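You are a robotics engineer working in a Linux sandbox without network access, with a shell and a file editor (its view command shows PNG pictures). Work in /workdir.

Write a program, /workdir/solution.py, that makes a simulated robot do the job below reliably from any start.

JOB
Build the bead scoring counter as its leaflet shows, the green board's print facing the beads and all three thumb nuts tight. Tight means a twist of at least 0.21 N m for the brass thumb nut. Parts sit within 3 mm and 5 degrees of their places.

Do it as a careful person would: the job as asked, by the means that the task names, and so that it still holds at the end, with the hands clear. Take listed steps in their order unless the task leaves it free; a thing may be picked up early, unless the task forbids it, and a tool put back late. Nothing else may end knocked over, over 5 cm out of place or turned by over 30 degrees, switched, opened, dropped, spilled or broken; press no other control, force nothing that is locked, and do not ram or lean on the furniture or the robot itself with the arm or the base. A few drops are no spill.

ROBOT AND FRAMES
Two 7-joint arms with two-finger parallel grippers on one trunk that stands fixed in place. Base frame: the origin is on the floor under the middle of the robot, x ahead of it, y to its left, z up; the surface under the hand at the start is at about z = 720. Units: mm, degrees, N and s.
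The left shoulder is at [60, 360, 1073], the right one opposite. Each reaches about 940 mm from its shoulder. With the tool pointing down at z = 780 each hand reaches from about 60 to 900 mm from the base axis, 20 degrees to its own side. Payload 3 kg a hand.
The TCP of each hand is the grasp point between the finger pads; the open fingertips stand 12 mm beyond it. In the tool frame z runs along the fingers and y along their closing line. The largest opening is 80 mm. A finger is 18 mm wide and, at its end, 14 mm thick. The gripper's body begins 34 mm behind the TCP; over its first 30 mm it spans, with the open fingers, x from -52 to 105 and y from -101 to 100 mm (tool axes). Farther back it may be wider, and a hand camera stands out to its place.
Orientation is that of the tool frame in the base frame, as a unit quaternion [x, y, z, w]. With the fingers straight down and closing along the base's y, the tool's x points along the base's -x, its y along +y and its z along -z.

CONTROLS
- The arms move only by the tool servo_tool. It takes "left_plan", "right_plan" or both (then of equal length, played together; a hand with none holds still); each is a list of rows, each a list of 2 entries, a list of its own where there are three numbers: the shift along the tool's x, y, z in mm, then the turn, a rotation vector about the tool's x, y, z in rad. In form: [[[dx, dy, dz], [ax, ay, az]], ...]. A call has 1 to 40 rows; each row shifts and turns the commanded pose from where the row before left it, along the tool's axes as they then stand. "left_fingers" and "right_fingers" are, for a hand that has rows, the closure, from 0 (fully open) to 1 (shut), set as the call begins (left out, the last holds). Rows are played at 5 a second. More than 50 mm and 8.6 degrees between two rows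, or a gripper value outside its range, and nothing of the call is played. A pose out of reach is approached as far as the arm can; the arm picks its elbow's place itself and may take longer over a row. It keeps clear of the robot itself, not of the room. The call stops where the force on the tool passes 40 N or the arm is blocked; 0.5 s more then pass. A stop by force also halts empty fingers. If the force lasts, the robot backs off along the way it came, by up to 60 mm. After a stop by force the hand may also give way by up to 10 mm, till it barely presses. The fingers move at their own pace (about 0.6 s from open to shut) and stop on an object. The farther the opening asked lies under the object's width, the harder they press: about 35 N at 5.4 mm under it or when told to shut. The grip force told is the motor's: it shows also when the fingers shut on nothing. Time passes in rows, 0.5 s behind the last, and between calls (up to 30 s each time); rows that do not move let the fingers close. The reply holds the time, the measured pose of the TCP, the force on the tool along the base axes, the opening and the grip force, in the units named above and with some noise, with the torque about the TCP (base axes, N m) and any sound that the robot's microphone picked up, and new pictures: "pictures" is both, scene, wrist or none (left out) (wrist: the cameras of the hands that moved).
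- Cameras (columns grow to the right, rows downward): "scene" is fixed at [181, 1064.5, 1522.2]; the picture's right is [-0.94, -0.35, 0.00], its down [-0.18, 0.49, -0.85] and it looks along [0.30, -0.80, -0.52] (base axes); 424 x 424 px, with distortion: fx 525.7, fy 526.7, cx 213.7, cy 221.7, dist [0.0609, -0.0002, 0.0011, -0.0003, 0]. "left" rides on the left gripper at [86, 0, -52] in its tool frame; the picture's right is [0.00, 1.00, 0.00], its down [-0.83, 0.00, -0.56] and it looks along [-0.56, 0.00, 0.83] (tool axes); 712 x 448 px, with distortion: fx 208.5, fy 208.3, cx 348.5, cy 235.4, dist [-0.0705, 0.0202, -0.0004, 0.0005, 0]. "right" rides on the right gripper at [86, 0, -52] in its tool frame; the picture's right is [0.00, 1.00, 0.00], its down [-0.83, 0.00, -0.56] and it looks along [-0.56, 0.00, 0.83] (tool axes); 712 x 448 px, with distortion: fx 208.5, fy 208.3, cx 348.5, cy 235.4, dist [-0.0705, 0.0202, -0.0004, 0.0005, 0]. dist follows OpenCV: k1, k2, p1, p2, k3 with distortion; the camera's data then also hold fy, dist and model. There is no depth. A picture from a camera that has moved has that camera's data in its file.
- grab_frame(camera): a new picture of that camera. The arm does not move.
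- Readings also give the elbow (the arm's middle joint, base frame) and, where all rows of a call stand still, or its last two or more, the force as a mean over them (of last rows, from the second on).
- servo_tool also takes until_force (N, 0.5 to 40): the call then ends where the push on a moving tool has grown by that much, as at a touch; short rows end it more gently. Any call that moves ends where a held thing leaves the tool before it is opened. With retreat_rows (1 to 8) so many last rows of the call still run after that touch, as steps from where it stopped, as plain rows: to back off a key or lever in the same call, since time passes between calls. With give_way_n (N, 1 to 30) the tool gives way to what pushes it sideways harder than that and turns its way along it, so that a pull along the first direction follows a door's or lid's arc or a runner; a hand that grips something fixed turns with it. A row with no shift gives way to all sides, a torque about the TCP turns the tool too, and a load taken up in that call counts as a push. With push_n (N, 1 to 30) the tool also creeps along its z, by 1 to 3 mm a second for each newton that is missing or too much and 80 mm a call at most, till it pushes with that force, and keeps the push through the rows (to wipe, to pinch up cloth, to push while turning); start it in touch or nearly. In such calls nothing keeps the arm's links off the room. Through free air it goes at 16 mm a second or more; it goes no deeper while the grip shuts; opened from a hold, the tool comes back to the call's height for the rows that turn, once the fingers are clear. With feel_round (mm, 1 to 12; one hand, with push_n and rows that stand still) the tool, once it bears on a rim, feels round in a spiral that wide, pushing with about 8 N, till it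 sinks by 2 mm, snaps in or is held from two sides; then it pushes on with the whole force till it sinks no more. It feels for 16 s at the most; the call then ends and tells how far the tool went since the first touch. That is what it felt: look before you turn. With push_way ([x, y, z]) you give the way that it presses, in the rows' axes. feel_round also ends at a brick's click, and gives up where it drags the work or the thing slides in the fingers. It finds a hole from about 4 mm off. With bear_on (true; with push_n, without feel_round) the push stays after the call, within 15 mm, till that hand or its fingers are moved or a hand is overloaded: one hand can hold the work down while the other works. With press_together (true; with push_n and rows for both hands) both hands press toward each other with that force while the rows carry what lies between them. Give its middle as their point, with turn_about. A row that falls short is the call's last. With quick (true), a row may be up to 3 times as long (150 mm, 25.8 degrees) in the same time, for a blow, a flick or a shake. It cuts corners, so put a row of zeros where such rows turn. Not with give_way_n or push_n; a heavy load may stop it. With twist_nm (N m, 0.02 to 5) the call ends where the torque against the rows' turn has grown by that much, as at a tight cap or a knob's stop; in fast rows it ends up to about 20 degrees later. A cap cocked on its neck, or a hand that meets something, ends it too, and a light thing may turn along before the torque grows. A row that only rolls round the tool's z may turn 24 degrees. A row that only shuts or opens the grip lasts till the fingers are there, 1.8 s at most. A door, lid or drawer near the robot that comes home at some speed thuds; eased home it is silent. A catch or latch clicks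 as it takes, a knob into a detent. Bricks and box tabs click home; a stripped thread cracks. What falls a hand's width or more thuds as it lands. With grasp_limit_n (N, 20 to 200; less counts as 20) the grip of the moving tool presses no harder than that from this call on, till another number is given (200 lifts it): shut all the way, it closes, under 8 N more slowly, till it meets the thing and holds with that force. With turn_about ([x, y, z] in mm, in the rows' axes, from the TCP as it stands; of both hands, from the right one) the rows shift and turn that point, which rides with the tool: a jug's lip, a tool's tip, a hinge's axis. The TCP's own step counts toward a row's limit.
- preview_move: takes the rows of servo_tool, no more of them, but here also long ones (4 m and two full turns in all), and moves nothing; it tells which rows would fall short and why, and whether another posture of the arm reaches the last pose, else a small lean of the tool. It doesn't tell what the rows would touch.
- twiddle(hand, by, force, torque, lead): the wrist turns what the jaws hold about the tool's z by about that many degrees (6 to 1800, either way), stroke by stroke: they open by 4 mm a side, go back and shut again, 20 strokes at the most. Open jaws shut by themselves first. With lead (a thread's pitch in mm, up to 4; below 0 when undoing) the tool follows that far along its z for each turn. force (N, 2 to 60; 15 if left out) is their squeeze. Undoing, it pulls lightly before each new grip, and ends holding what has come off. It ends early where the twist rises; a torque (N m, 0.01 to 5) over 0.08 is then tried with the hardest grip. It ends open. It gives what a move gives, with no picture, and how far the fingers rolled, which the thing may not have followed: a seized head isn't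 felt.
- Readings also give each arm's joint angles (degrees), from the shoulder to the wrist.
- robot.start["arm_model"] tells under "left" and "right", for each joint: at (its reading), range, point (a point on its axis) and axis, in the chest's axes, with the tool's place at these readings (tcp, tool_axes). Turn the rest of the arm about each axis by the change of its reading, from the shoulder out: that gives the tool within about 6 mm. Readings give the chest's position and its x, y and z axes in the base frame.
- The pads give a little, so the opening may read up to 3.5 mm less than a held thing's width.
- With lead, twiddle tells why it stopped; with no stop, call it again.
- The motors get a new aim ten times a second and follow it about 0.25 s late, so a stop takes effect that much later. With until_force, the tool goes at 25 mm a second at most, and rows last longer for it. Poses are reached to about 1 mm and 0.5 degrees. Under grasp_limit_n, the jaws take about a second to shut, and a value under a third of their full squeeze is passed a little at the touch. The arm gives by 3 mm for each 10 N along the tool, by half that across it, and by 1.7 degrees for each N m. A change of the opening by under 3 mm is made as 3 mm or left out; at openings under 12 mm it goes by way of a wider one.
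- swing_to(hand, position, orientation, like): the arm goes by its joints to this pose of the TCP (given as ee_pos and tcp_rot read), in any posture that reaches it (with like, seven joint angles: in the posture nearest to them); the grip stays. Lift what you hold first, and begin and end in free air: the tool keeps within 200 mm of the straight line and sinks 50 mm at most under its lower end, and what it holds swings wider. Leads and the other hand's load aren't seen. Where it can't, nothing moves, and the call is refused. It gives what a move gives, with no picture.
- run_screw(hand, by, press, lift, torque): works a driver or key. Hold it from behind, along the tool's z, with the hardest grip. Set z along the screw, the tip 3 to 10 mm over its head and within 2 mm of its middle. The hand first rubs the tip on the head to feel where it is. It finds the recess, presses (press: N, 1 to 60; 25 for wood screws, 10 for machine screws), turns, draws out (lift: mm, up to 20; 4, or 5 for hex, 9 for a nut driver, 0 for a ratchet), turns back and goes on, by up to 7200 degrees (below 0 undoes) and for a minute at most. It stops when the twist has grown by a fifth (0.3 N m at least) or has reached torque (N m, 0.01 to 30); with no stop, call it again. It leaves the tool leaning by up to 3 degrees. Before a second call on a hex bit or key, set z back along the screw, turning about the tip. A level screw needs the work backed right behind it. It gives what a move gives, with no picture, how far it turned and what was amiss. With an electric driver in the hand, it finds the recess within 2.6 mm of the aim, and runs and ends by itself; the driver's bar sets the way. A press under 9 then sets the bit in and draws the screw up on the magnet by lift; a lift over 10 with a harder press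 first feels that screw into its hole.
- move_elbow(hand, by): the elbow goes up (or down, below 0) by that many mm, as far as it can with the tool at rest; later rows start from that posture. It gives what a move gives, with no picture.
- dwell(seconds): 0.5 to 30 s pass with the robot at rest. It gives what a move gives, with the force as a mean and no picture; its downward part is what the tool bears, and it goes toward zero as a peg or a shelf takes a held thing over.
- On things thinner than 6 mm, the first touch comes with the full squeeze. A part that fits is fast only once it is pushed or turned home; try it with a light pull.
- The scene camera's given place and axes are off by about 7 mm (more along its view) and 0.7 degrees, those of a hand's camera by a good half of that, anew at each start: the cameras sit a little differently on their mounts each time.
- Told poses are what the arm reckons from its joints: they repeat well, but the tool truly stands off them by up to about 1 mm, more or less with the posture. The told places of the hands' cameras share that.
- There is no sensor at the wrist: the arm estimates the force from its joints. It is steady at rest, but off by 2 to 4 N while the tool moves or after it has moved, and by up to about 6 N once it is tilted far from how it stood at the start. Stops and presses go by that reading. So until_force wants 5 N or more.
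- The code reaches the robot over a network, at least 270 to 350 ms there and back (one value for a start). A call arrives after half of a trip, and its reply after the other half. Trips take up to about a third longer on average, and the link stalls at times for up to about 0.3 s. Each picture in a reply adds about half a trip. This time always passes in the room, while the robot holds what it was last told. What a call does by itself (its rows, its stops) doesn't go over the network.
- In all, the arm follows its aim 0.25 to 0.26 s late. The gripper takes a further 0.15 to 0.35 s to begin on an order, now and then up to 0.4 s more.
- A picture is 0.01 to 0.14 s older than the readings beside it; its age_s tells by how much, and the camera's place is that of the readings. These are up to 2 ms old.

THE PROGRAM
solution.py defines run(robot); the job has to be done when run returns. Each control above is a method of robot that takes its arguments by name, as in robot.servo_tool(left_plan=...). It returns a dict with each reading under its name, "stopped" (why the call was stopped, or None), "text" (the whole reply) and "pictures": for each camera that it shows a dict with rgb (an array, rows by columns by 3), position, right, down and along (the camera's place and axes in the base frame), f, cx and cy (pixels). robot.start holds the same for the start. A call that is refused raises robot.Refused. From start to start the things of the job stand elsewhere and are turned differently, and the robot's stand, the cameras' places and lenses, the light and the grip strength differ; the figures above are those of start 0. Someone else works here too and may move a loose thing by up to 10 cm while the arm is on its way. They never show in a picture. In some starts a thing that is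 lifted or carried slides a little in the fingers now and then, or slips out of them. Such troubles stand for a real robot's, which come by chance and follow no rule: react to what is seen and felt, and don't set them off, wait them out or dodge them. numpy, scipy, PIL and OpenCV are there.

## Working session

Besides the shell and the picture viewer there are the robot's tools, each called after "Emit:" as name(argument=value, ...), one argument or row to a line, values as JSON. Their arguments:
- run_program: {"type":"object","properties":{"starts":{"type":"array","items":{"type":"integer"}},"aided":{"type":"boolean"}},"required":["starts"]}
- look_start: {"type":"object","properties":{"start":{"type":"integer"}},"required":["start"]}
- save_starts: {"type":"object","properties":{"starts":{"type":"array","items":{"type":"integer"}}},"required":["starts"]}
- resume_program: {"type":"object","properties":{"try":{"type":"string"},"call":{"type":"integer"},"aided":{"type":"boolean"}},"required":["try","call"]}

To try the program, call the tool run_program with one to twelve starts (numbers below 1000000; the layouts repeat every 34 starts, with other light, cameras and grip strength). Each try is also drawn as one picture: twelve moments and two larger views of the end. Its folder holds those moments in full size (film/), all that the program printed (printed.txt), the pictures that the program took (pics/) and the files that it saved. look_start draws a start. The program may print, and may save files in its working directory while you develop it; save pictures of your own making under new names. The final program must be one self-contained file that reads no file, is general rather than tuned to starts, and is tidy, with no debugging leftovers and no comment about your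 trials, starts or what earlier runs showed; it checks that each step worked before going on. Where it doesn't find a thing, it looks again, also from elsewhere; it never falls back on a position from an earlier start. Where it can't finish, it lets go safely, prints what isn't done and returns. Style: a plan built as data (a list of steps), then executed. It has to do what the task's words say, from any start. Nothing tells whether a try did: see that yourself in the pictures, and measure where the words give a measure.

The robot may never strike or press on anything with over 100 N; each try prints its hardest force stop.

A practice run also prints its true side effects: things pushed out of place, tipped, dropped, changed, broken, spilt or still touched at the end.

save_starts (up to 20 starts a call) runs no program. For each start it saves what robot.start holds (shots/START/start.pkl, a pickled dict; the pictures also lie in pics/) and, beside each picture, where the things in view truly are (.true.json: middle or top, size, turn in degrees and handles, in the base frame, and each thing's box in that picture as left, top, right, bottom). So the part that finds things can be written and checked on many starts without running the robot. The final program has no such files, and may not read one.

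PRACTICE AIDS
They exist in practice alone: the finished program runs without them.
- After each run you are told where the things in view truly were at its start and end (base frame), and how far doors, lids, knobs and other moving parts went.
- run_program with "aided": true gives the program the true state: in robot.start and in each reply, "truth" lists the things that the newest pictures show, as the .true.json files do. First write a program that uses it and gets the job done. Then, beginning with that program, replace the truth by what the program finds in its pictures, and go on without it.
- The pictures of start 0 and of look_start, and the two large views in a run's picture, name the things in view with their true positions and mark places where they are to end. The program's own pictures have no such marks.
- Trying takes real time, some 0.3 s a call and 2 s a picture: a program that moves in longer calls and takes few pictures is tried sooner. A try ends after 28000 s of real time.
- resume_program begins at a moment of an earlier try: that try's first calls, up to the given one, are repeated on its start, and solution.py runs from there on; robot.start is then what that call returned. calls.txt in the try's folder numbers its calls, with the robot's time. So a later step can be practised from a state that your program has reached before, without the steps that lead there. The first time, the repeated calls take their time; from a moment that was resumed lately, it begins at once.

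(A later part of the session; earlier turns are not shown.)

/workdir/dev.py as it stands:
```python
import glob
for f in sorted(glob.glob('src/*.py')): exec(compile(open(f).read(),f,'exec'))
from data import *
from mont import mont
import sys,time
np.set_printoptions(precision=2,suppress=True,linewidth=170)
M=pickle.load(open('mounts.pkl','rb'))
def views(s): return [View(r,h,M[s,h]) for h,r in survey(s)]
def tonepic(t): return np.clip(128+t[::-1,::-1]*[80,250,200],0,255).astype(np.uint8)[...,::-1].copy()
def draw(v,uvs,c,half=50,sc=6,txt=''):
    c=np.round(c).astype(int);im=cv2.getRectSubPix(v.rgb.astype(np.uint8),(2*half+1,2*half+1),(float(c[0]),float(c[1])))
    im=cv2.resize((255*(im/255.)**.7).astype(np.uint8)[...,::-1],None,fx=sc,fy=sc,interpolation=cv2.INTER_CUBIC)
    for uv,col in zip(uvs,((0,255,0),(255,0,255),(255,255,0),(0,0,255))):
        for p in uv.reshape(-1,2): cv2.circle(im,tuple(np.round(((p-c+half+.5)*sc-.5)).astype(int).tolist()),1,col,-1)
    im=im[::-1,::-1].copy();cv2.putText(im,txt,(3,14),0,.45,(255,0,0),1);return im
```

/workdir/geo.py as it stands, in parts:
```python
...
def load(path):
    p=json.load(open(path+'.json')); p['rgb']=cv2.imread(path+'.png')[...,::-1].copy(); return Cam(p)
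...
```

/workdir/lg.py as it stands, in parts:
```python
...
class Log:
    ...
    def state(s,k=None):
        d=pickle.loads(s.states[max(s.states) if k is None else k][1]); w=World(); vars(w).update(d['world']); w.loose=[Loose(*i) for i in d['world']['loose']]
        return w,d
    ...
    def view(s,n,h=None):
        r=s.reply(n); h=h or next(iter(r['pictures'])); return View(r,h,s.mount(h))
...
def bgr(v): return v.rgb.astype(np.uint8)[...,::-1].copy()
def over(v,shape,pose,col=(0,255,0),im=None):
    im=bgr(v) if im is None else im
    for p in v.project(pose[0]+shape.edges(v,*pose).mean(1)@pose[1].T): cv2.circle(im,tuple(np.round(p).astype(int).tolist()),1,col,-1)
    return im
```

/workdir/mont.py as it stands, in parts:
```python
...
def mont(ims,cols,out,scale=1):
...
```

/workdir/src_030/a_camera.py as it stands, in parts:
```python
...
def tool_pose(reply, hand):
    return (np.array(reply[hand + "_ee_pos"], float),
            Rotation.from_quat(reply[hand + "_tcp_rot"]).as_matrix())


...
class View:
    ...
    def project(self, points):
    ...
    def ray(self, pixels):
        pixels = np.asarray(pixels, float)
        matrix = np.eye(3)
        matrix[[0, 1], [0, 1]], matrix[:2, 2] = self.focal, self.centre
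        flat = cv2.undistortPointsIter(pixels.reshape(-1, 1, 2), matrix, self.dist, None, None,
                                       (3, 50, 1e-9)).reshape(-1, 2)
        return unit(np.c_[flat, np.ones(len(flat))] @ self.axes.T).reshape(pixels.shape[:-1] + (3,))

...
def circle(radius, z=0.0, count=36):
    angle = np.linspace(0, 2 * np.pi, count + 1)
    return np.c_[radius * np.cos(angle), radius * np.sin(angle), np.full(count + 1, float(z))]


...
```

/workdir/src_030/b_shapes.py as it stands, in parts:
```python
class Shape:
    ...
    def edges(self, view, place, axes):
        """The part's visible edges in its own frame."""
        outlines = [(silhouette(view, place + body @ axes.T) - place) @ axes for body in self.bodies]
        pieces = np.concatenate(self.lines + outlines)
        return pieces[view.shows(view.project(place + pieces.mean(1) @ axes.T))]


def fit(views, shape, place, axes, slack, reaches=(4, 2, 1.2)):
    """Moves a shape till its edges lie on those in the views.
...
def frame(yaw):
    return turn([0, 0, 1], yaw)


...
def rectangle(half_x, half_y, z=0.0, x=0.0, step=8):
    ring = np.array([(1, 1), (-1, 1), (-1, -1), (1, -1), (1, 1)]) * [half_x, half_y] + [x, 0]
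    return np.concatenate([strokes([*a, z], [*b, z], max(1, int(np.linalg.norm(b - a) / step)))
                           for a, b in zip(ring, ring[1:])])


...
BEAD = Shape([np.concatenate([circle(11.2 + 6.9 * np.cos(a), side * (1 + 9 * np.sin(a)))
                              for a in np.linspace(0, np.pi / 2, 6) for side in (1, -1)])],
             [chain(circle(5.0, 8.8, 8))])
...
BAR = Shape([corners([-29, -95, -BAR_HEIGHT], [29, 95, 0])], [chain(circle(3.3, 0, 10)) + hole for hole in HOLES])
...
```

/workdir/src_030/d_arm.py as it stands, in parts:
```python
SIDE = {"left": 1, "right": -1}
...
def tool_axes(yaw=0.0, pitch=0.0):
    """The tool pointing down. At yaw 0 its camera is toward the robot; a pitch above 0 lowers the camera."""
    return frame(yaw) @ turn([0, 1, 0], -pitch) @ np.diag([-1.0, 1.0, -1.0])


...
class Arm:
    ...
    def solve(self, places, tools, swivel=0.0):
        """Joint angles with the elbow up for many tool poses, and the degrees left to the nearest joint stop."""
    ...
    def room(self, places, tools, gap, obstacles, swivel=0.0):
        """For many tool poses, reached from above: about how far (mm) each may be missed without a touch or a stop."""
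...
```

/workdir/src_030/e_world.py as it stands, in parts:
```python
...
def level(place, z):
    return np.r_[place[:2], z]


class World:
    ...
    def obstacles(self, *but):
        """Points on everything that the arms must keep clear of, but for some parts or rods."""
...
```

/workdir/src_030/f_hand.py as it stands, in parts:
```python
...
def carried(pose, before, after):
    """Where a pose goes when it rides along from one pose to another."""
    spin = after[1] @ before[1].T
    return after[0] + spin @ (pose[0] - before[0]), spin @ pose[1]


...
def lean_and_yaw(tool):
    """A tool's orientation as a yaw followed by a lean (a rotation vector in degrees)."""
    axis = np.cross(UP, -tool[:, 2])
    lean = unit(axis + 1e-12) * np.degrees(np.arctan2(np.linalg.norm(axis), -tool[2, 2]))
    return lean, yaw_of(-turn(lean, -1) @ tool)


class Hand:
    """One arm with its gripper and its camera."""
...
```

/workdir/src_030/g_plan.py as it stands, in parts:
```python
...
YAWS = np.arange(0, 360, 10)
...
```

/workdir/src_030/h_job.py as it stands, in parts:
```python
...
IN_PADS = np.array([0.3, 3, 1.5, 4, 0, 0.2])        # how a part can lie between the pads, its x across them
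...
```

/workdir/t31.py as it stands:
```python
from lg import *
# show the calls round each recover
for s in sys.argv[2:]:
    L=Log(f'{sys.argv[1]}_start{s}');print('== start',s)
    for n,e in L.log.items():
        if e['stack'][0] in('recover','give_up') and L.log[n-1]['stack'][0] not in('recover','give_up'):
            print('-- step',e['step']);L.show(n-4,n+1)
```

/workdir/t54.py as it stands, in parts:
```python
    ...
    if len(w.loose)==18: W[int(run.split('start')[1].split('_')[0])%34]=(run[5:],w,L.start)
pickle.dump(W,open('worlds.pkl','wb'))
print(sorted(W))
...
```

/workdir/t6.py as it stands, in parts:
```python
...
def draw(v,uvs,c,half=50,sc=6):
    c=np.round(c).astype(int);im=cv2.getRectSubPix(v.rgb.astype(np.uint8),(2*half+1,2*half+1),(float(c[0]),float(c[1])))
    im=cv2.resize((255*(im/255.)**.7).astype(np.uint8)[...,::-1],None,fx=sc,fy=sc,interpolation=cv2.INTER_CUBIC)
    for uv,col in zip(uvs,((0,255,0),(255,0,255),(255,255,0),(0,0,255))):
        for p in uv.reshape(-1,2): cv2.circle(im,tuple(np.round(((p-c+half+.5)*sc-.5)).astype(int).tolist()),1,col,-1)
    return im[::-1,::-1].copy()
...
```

```bash
cd /workdir; python t31.py 030 66 | cut -c1-200 | head -40; python t31.py 030 67 | cut -c1-200| head -18;  python t31.py 030 75 | cut -c1-200| head -16
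```

```text
== start 66
-- step 2
64 246 thread_bead/fetch/pick/descend r [427.4  64.5 734.2] gap 50.4 F [0.8, -0.8, 2.0] T [0.08, 0.13, -0.08]  
65 248 thread_bead/fetch/pick/grip r [427.3  64.5 734.4] gap 35.4 F [0.8, -0.7, 2.0] T [0.08, 0.12, -0.06]  
66 252 thread_bead/put_over_tips r [598.8 -74.5 984.6] gap 35.1 F [0.1, 0.4, -1.2] T [0.02, -0.09, -0.2]  
67 254 thread_bead/put_over_tips/view r [598.9 -75.1 939.7] gap 35.1 F [-0.5, 0.6, -0.4] T [-0.05, -0.08, -0.04] PIC 
68 256 recover/withdraw r [598.9 -75.  939.9] gap 35.1 F [-0.5, 0.7, -0.4] T [-0.09, -0.1, -0.05]  
69 258 recover/withdraw r [598.7 -75.3 969.4] gap 35.1 F [1.5, -0.6, -0.7] T [0.03, 0.19, -0.28]  
-- step 20
269 860 place_bar/shows_bar/view r [ 599.5 -137.4  984.8] gap 67.9 F [1.6, 1.0, -1.6] T [-0.04, 0.21, -0.1] PIC 
270 865 place_nut/fetch/pick/view r [ 577.8 -427.   985.2] gap 43.9 F [2.3, 0.8, 1.1] T [-0.04, 0.26, -0.09] PIC 
271 868 place_nut/fetch/pick/view r [ 577.4 -426.4  789.3] gap 43.9 F [3.2, -0.3, 0.6] T [0.36, 0.11, -0.01] PIC 
272 872 place_nut/fetch/pick/descend r [ 577.4 -427.4  742.6] gap 43.9 F [1.9, 0.8, -0.5] T [-0.02, 0.1, -0.05]  stopped in row 12 (right hand): the force on the t
273 874 recover/withdraw r [ 577.6 -427.3  742.9] gap 43.9 F [1.3, 0.4, -1.0] T [0.04, 0.06, -0.08]  
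274 875 recover/withdraw r [ 577.6 -427.3  742.9] gap 43.9 F [1.2, 0.5, -0.9] T [0.03, 0.06, -0.08]  
-- step 20
280 885 recover/withdraw l [ 380.6  519.9 1020.4] gap 79.8 F [0.1, 2.3, 1.0] T [-0.25, -0.19, -0.02]  
281 887 place_nut/fetch/pick/view r [ 579.2 -428.8  984.5] gap 43.9 F [1.5, -0.6, -0.6] T [-0.14, 0.3, -0.11] PIC 
282 890 place_nut/fetch/pick/view r [ 578.7 -428.1  789.1] gap 43.9 F [0.7, -0.7, -1.7] T [0.22, 0.08, -0.15] PIC 
283 894 place_nut/fetch/pick/descend r [ 579.7 -427.7  742.8] gap 43.9 F [0.7, 0.9, 1.9] T [-0.41, -0.11, -0.2]  stopped in row 12 (right hand): the force on the t
284 895 recover/withdraw r [ 579.6 -427.6  742.9] gap 43.9 F [0.6, 0.7, 0.7] T [-0.32, -0.15, -0.17]  
285 896 recover/withdraw r [ 579.6 -427.7  742.9] gap 43.9 F [0.7, 0.6, 0.7] T [-0.33, -0.12, -0.18]  
-- step 20
291 906 recover/withdraw l [ 380.6  519.9 1020.4] gap 79.8 F [0.9, 1.2, 0.4] T [-0.1, -0.03, -0.07]  
292 908 place_nut/fetch/pick/view r [ 577.5 -430.   984.3] gap 43.9 F [2.1, -0.5, -0.8] T [0.33, 0.25, 0.03] PIC 
293 911 place_nut/fetch/pick/view r [ 577.1 -429.1  788.3] gap 43.9 F [0.5, 1.8, -1.2] T [0.01, 0.03, -0.02] PIC 
294 914 place_nut/fetch/pick/descend r [ 578.  -429.5  743.6] gap 43.9 F [1.1, -0.8, -0.2] T [0.12, 0.07, -0.3]  stopped in row 11 (right hand): the force on the t
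295 916 recover/withdraw r [ 577.3 -428.5  743.9] gap 43.9 F [0.8, 0.3, -1.0] T [0.01, -0.03, -0.15]  
296 917 recover/withdraw r [ 577.3 -428.6  743.9] gap 43.9 F [0.9, 0.2, -1.0] T [0.02, -0.03, -0.13]  
-- step 20
302 927 recover/withdraw l [ 380.6  519.9 1020.4] gap 79.8 F [1.2, 0.7, 1.6] T [-0.02, 0.06, -0.11]  
303 929 place_nut/fetch/pick/view r [ 578.3 -428.9  984.8] gap 43.9 F [0.3, -0.9, -1.8] T [0.34, -0.03, -0.15] PIC 
304 932 place_nut/fetch/pick/view r [ 577.7 -428.1  788.8] gap 43.9 F [1.4, -0.1, -1.2] T [0.17, 0.0, 0.07] PIC 
305 936 place_nut/fetch/pick/descend r [ 579.  -428.3  743. ] gap 43.9 F [1.7, 0.4, -0.8] T [0.18, 0.0, -0.21]  stopped in row 11 (right hand): the force on the t
306 937 recover/withdraw r [ 578.1 -428.3  743. ] gap 43.9 F [0.9, 0.3, -1.1] T [0.19, -0.03, -0.25]  
307 938 recover/withdraw r [ 578.1 -428.3  743. ] gap 43.9 F [0.9, 0.3, -1.1] T [0.16, -0.03, -0.25]  
-- step 20
313 949 recover/withdraw l [ 380.6  519.9 1020.4] gap 79.8 F [0.7, 1.0, 1.3] T [0.05, -0.01, -0.06]  
314 950 place_nut/fetch/pick/view r [ 576.9 -430.4  985.1] gap 43.9 F [0.9, -0.7, -0.7] T [0.32, 0.1, -0.04] PIC 
315 954 place_nut/fetch/pick/view r [ 577.1 -429.7  789.1] gap 43.9 F [1.5, -0.1, -1.4] T [0.35, 0.08, -0.12] PIC 
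== start 67
-- step 19
268 892 place_bar/take_bar/view r [ 698.6 -217.   983.5] gap 74.4 F [-1.1, -0.8, 0.2] T [0.11, -0.01, 0.19] PIC 
269 894 place_bar/take_bar/lift_elbow r [ 697.6 -216.1  985.2] gap 74.4 F [-0.8, 0.3, -0.2] T [-0.01, -0.02, 0.17]  
270 897 place_bar/take_bar/view r [ 697.6 -216.3  803.3] gap 74.4 F [-1.6, -0.3, -0.6] T [0.14, 0.01, 0.05] PIC 
271 900 place_bar/take_bar/descend r [ 698.3 -216.6  752.1] gap 74.4 F [-1.7, -0.6, 0.5] T [-0.04, -0.12, 0.01]  stopped in row 12 (right hand): the force on the t
272 902 recover/withdraw r [ 698.3 -216.6  752.1] gap 74.4 F [-1.5, -0.5, 0.6] T [-0.04, -0.14, 0.01]  
273 903 recover/withdraw r [ 698.3 -216.6  752.1] gap 74.4 F [-1.5, -0.5, 0.6] T [-0.03, -0.14, 0.02]  
-- step 19
280 916 place_bar/take_bar/view r [ 697.5 -216.3  984.4] gap 74.4 F [-1.6, -0.4, -0.6] T [-0.06, -0.06, -0.03] PIC 
281 917 place_bar/take_bar/lift_elbow r [ 697.7 -216.6  985.5] gap 74.4 F [-0.5, -0.5, -1.1] T [-0.07, 0.08, -0.01]  
282 920 place_bar/take_bar/view r [ 697.7 -214.5  803.7] gap 74.4 F [-2.6, 0.4, -1.1] T [0.08, -0.12, 0.04] PIC 
283 924 place_bar/take_bar/descend r [ 698.7 -214.3  752. ] gap 74.4 F [-0.8, -0.6, 1.3] T [0.11, 0.03, 0.08]  stopped in row 13 (right hand): the force on the t
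284 925 recover/withdraw r [ 698.2 -214.4  752. ] gap 74.4 F [-0.8, -0.6, 0.0] T [0.13, 0.13, 0.06]  
285 926 recover/withdraw r [ 698.3 -214.3  752.1] gap 74.4 F [-0.6, -0.7, 0.2] T [0.13, 0.15, 0.06]  
-- step 19
292 939 place_bar/take_bar/view r [ 697.1 -216.   985.5] gap 74.4 F [-1.4, -1.0, -1.6] T [0.12, 0.02, 0.12] PIC 
293 940 place_bar/take_bar/lift_elbow r [ 697.2 -216.   985.4] gap 74.4 F [-1.5, -0.9, -1.2] T [0.09, 0.0, 0.08]  
== start 75
-- step 4
85 309 thread_bead/fetch/pick/view l [722.8 169.1 789.6] gap 49.9 F [0.0, 0.3, 0.3] T [0.0, -0.11, -0.02] PIC 
86 312 thread_bead/fetch/pick/descend l [723.3 168.8 734.9] gap 49.9 F [-0.9, 0.1, 0.8] T [-0.01, -0.19, 0.01]  
87 314 thread_bead/fetch/pick/grip l [723.2 168.8 734.9] gap 34.2 F [-0.9, 0.0, 0.6] T [0.0, -0.2, 0.01]  
88 316 thread_bead/put_over_tips l [722.5 169.4 862.8] gap 0.0 F [-0.2, -1.0, -1.0] T [0.21, -0.19, 0.01]  stopped in row 4 (left hand): the held thing left 
89 317 recover/withdraw l [722.6 169.1 863. ] gap 0.0 F [-0.3, -1.2, -0.7] T [0.18, -0.21, -0.03]  
90 318 recover/withdraw l [722.5 169.1 863. ] gap 25.9 F [-0.2, -1.2, -0.7] T [0.19, -0.2, -0.04]  
-- step 14
224 719 thread_bead/fetch/pick/view l [712.7 228.  790.1] gap 49.9 F [-0.6, 0.1, -0.2] T [0.07, -0.07, -0.04] PIC 
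225 722 thread_bead/fetch/pick/descend l [712.5 228.7 734.5] gap 49.9 F [-0.3, 0.3, -0.2] T [-0.01, -0.19, -0.11]  
226 724 thread_bead/fetch/pick/grip l [712.4 228.4 734.7] gap 33.8 F [0.4, 0.0, 0.0] T [-0.01, -0.03, -0.18]  
227 727 thread_bead/put_over_tips l [697.3  75.1 984.1] gap 11.8 F [-0.8, -1.0, -0.1] T [0.27, -0.04, 0.02]  stopped in row 11 (left hand): the held thing left
228 728 recover/withdraw l [697.2  74.8 984.1] gap 0.0 F [-0.5, 0.1, 0.2] T [0.04, -0.13, -0.03]  
229 730 recover/withdraw l [697.2  74.8 984.1] gap 25.9 F [-0.6, 0.1, 0.2] T [0.06, -0.12, -0.03]  
-- step 16
```

```bash
cd /workdir && cat > t64.py <<'E'
from lg import *
L=Log('030_start66');w=L.state(20)[0]
ims=[]
for n in (270,271,67,63):
    v=L.view(n);im=bgr(v)
    if n==270:
        for p in v.project(w.clutter[w.clutter[:,2]<740]): cv2.circle(im,tuple(np.round(p).astype(int).tolist()),1,(0,255,0),-1)
    ims.append(im[::-1,::-1].copy());print(lean_and_yaw(v.tool))
L=Log('030_start67');w=L.state(19)[0];print(w.bar,w.stand,w.loose,w.base)
for n in (268,270):
    v=L.view(n);im=bgr(v)
    for p in v.project(w.stand[0]+rectangle(22,92).mean(1)@w.stand[1].T): cv2.circle(im,tuple(np.round(p).astype(int).tolist()),1,(0,255,0),-1)
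    ims.append(over(v,BAR,w.bar,(255,0,0),im)[::-1,::-1].copy());print(lean_and_yaw(v.tool))
mont(ims,2,'v/a.png',1)
E
python t64.py
```

```text
(array([0., 0., 0.]), np.float64(0.22918281247557193))
(array([0., 0., 0.]), np.float64(-0.34377364576003183))
(array([-3.18,  3.73,  0.  ]), np.float64(39.809359266740486))
(array([-3.18,  3.73,  0.  ]), np.float64(39.809359266740486))
(array([ 697.81, -215.73,  734.  ]), array([[ 1.,  0.,  0.],
       [-0.,  1., -0.],
       [-0.,  0.,  1.]])) (array([ 768.86, -166.7 ,  740.  ]), array([[ 1.  ,  0.07,  0.  ],
       [-0.07,  1.  ,  0.  ],
       [ 0.  ,  0.  ,  1.  ]])) [Loose(kind='nut', place=array([531.62, 122.03, 734.  ])), Loose(kind='nut', place=array([ 850.79, -136.45,  734.  ])), Loose(kind='nut', place=array([441.23, -11.4 , 734.  ]))] (array([648.88,  11.84, 740.  ]), array([[ 1.,  0.,  0.],
       [-0.,  1.,  0.],
       [-0., -0.,  1.]]))
(array([ 0.32, -0.  ,  0.  ]), np.float64(89.83791869497992))
(array([-0.24,  0.08,  0.  ]), np.float64(89.91901657948402))
```

View /workdir/v/a.png

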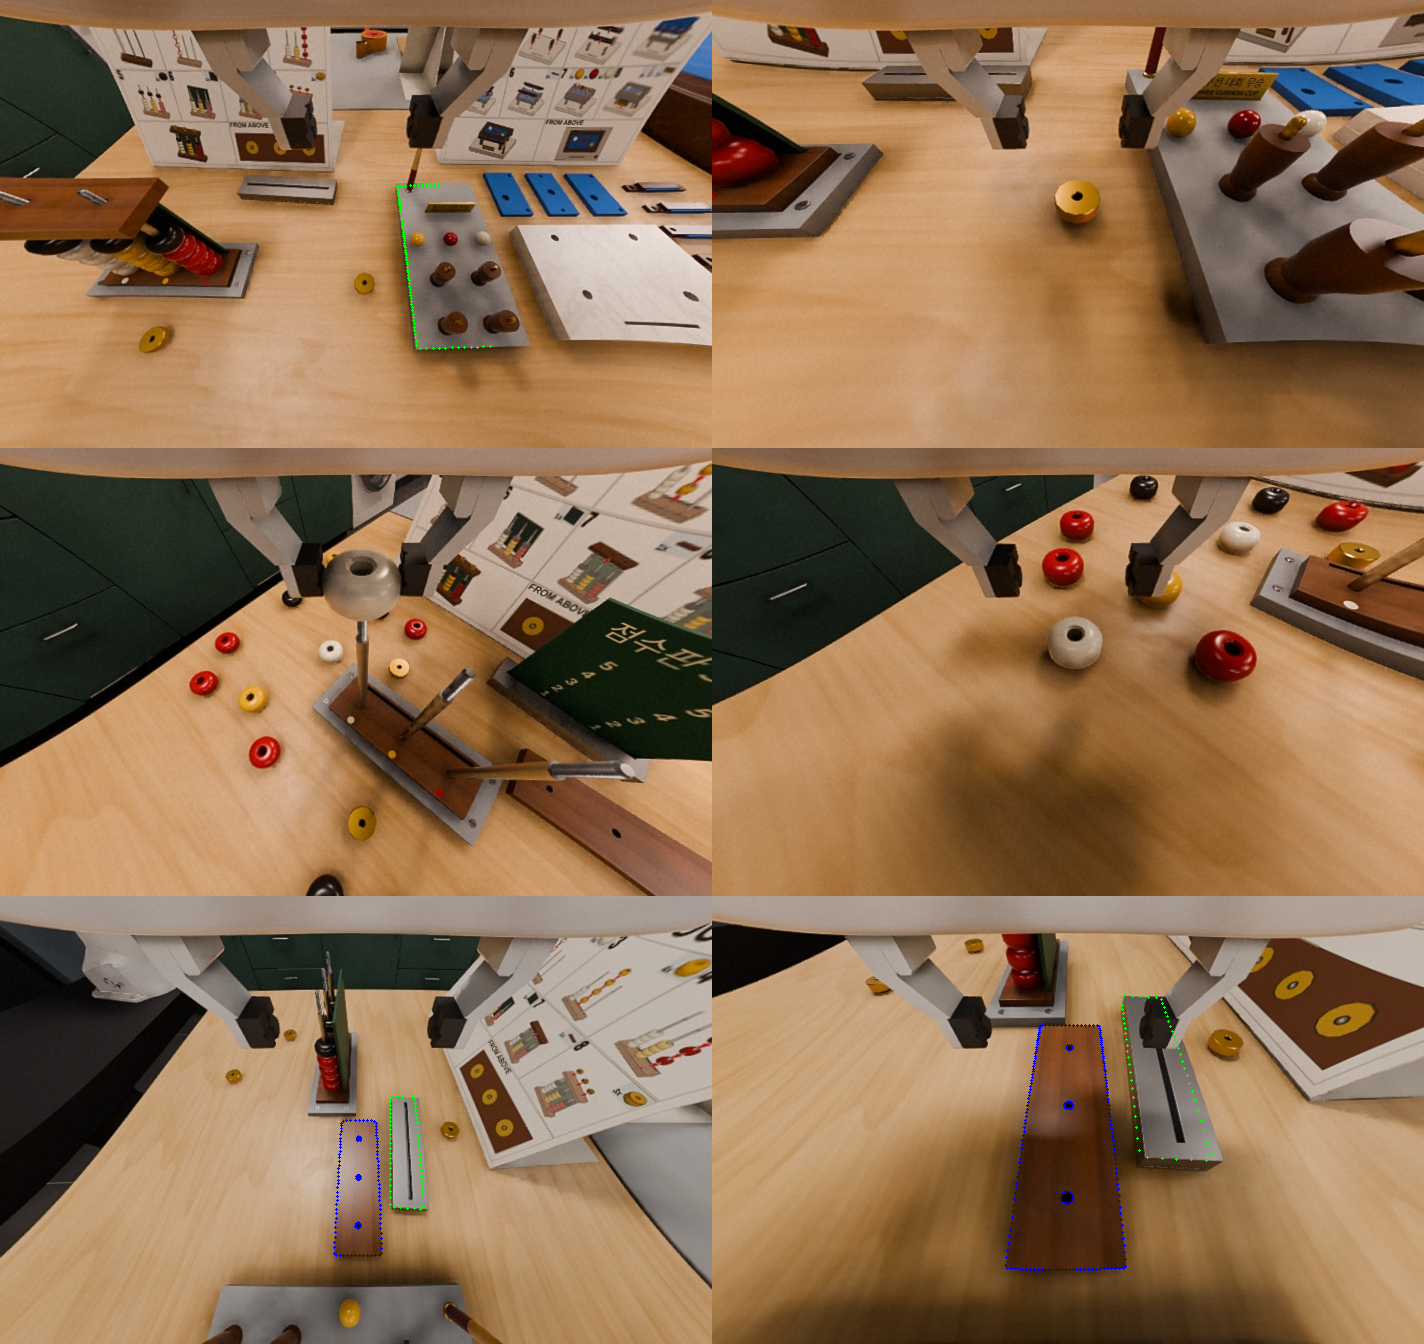

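```bash
cd /workdir && cat > t65.py <<'E'
from lg import *
L=Log('030_start66');w=L.state(20)[0]
print(w.loose);c=w.clutter
for z in (735,750): q=c[c[:,2]==z];print(z,len(q),q.min(0),q.max(0), q[np.abs(q[:,0]-578)<12])
v=L.view(270);v2=L.view(271)
def tri(a,pa,b,pb):
    pa=np.array([711,447])-pa;pb=np.array([711,447])-pb
    A=np.zeros((3,3));B=np.zeros(3)
    for v,p in((a,pa),(b,pb)):
        d=v.ray(p);P=np.eye(3)-np.outer(d,d);A+=P;B+=P@v.place
    return np.linalg.solve(A,B)
print('peg tip',tri(v,(449,271),v2,(1302-712,120)),'peg foot',tri(v,(437,278),v2,(1235-712,186)),'corner',tri(v,(418,348),v2,(1223-712,342)))
rob=types.SimpleNamespace(start=L.start);hands=[Hand(rob,h) for h in SIDE]
h=hands[1]
print(h.arm.room(np.tile([577.6,-427.5,734],(36,1)),np.array([tool_axes(y) for y in YAWS]),44,w.obstacles(*w.loose)))
print(L.log[272]['reply']['text'])
E
python t65.py
```

```text
[Loose(kind='nut', place=array([ 578.65, -427.17,  734.  ])), Loose(kind='nut', place=array([677.04, -77.74, 734.  ])), Loose(kind='nut', place=array([ 503.  , -152.86,  734.  ]))]
735 89 [ 496. -584.  735.] [ 760. -492.  735.] [[ 568. -492.  735.]
 [ 572. -492.  735.]
 [ 576. -492.  735.]
 [ 580. -492.  735.]
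 [ 584. -492.  735.]
 [ 588. -492.  735.]]
750 73 [ 512. -568.  750.] [ 744. -512.  750.] [[ 568. -568.  750.]
 [ 572. -568.  750.]
 [ 576. -568.  750.]
 [ 580. -568.  750.]
 [ 584. -568.  750.]
 [ 588. -568.  750.]]
peg tip [ 576.1  -530.26  789.08] peg foot [ 581.57 -532.25  739.14] corner [ 495.94 -495.69  727.26]
[ 29.    25.1   23.61  24.38   6.56   1.9    0.98  11.88  28.37  35.5   29.67  25.97   9.38   2.57   4.9    3.98   1.74  16.15  23.27   3.22 -99.   -99.   -99.   -99.
 -99.    13.03  33.    33.    33.    25.97   9.38   2.57   4.9    3.98   1.74  16.15]
time_s: 872.0
left_ee_pos: [380.6, 520.0, 1020.4]
left_tcp_rot: [0.0, 1.0, -0.003, -0.002]
left_force: [-0.2, 1.8, 2.0]
left_wrist_torque: [-0.14, -0.03, 0.05]
left_finger_gap: 79.8
left_gripper_force: 0.1
left_joint angles: [-24.3, -30.2, -2.3, 156.3, -1.2, 54.3, -25.6]
left_elbow: [-20.9, 327.0, 1387.9]
right_ee_pos: [577.4, -427.4, 742.6]
right_tcp_rot: [0.003, 1.0, -0.002, -0.001]
right_force: [1.9, 0.8, -0.5]
right_wrist_torque: [-0.02, 0.1, -0.05]
right_finger_gap: 43.9
right_gripper_force: 0.0
right_joint angles: [-3.8, 33.2, -2.9, 129.7, 4.7, 17.2, -10.3]
right_elbow: [301.1, -379.9, 1292.1]
right joints allow a turn about the tool's z of: [170.0, -240.0]
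chest position: [-0.0, 0.1, 1072.9]
chest axes: [[1.0, 0.0, 0.0], [0.0, 1.0, -0.0001], [0.0, 0.0001, 1.0]]
stopped in row 12 (right hand): the force on the tool changed by as much as was asked; the commanded pose now lies on the row's line, as far along as the tool got
```

```bash
cd /workdir && grep -l "worlds.pkl','wb'" *.py; cat $(grep -l "worlds.pkl','wb'" *.py | tail -1); python - <<'E'
from lg import *
W=pickle.load(open('worlds.pkl','rb'));print({k:v[0] for k,v in W.items()})
L=Log('030_start66');v=L.view(67);h=L.log[65]['reply'];p,R=tool_pose(h,'right')
part=carried((level(p,730),frame(lean_and_yaw(R)[1]+90)),(p,R),(v.tcp,v.tool))
r=fit([v],BEAD,*part,IN_PADS,(6,4,2,1.2));print(part[0],r)
cv2.imwrite('v/a.png',draw(v,[v.project(r[0]+BEAD.edges(v,*r[:2]).mean(1)@r[1].T),v.project(part[0]+BEAD.edges(v,*part).mean(1)@part[1].T)],v.project(part[0]),60,6))
E
```

```text
t54.py
from lg import *
from multiprocessing import Pool
import types
W={}
for run in sorted(glob.glob('runs/02[0-7]*')+glob.glob('runs/01[6-9]*')):
    try: L=Log(run[5:]);w,d=L.state(1)
    except Exception: continue
    if len(w.loose)==18: W[int(run.split('start')[1].split('_')[0])%34]=(run[5:],w,L.start)
pickle.dump(W,open('worlds.pkl','wb'))
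print(sorted(W))
def mk(k):
    run,w,start=W[k];job=Job(types.SimpleNamespace(start=start));job.world=w;return job
def f(k):
    job=mk(k);w=job.world;out=[]
    for it in job.awkward():
        c=plan_shift(w,it,job.hands);c2=max((plan_shift(w.changed(frame_out=True),it,[h]) for h in job.hands),key=lambda c:c.worth)
        out.append(f'{it.kind} {it.place[:2].round()} rel{(it.place-w.base[0])[:2].round()} room {c.room:.1f} {c.hand and c.hand.name} {c.pick and np.round(np.linalg.norm(lean_and_yaw(c.pick[1])[0]))} {c.pick and np.round(lean_and_yaw(c.pick[1])[1])} free {c2.room:.1f}')
    return k,W[k][0],out
with Pool(3) as P:
    for k,r,out in P.imap(f,sorted(W)):
        for o in out: print(k,r,o)
{1: '020_start1', 16: '020_start16', 19: '026_start53', 3: '020_start3', 5: '020_start5', 6: '020_start6', 7: '020_start7', 8: '020_start8', 0: '024_start34', 2: '024_start36', 4: '024_start38', 9: '024_start43', 11: '024_start45', 24: '024_start58', 13: '026_start47', 14: '026_start48', 15: '026_start49', 17: '026_start51', 18: '026_start52', 20: '026_start54', 21: '026_start55', 22: '027_start56', 23: '027_start57', 25: '027_start59', 26: '027_start60', 27: '027_start61', 28: '027_start62', 29: '027_start63', 30: '027_start64'}
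[598.9 -75.1 935.3] (array([598.76, -75.21, 935.78]), array([[-0.64, -0.77,  0.02],
       [ 0.77, -0.64,  0.01],
       [ 0.  ,  0.02,  1.  ]]), 0.23092930018901825)
```

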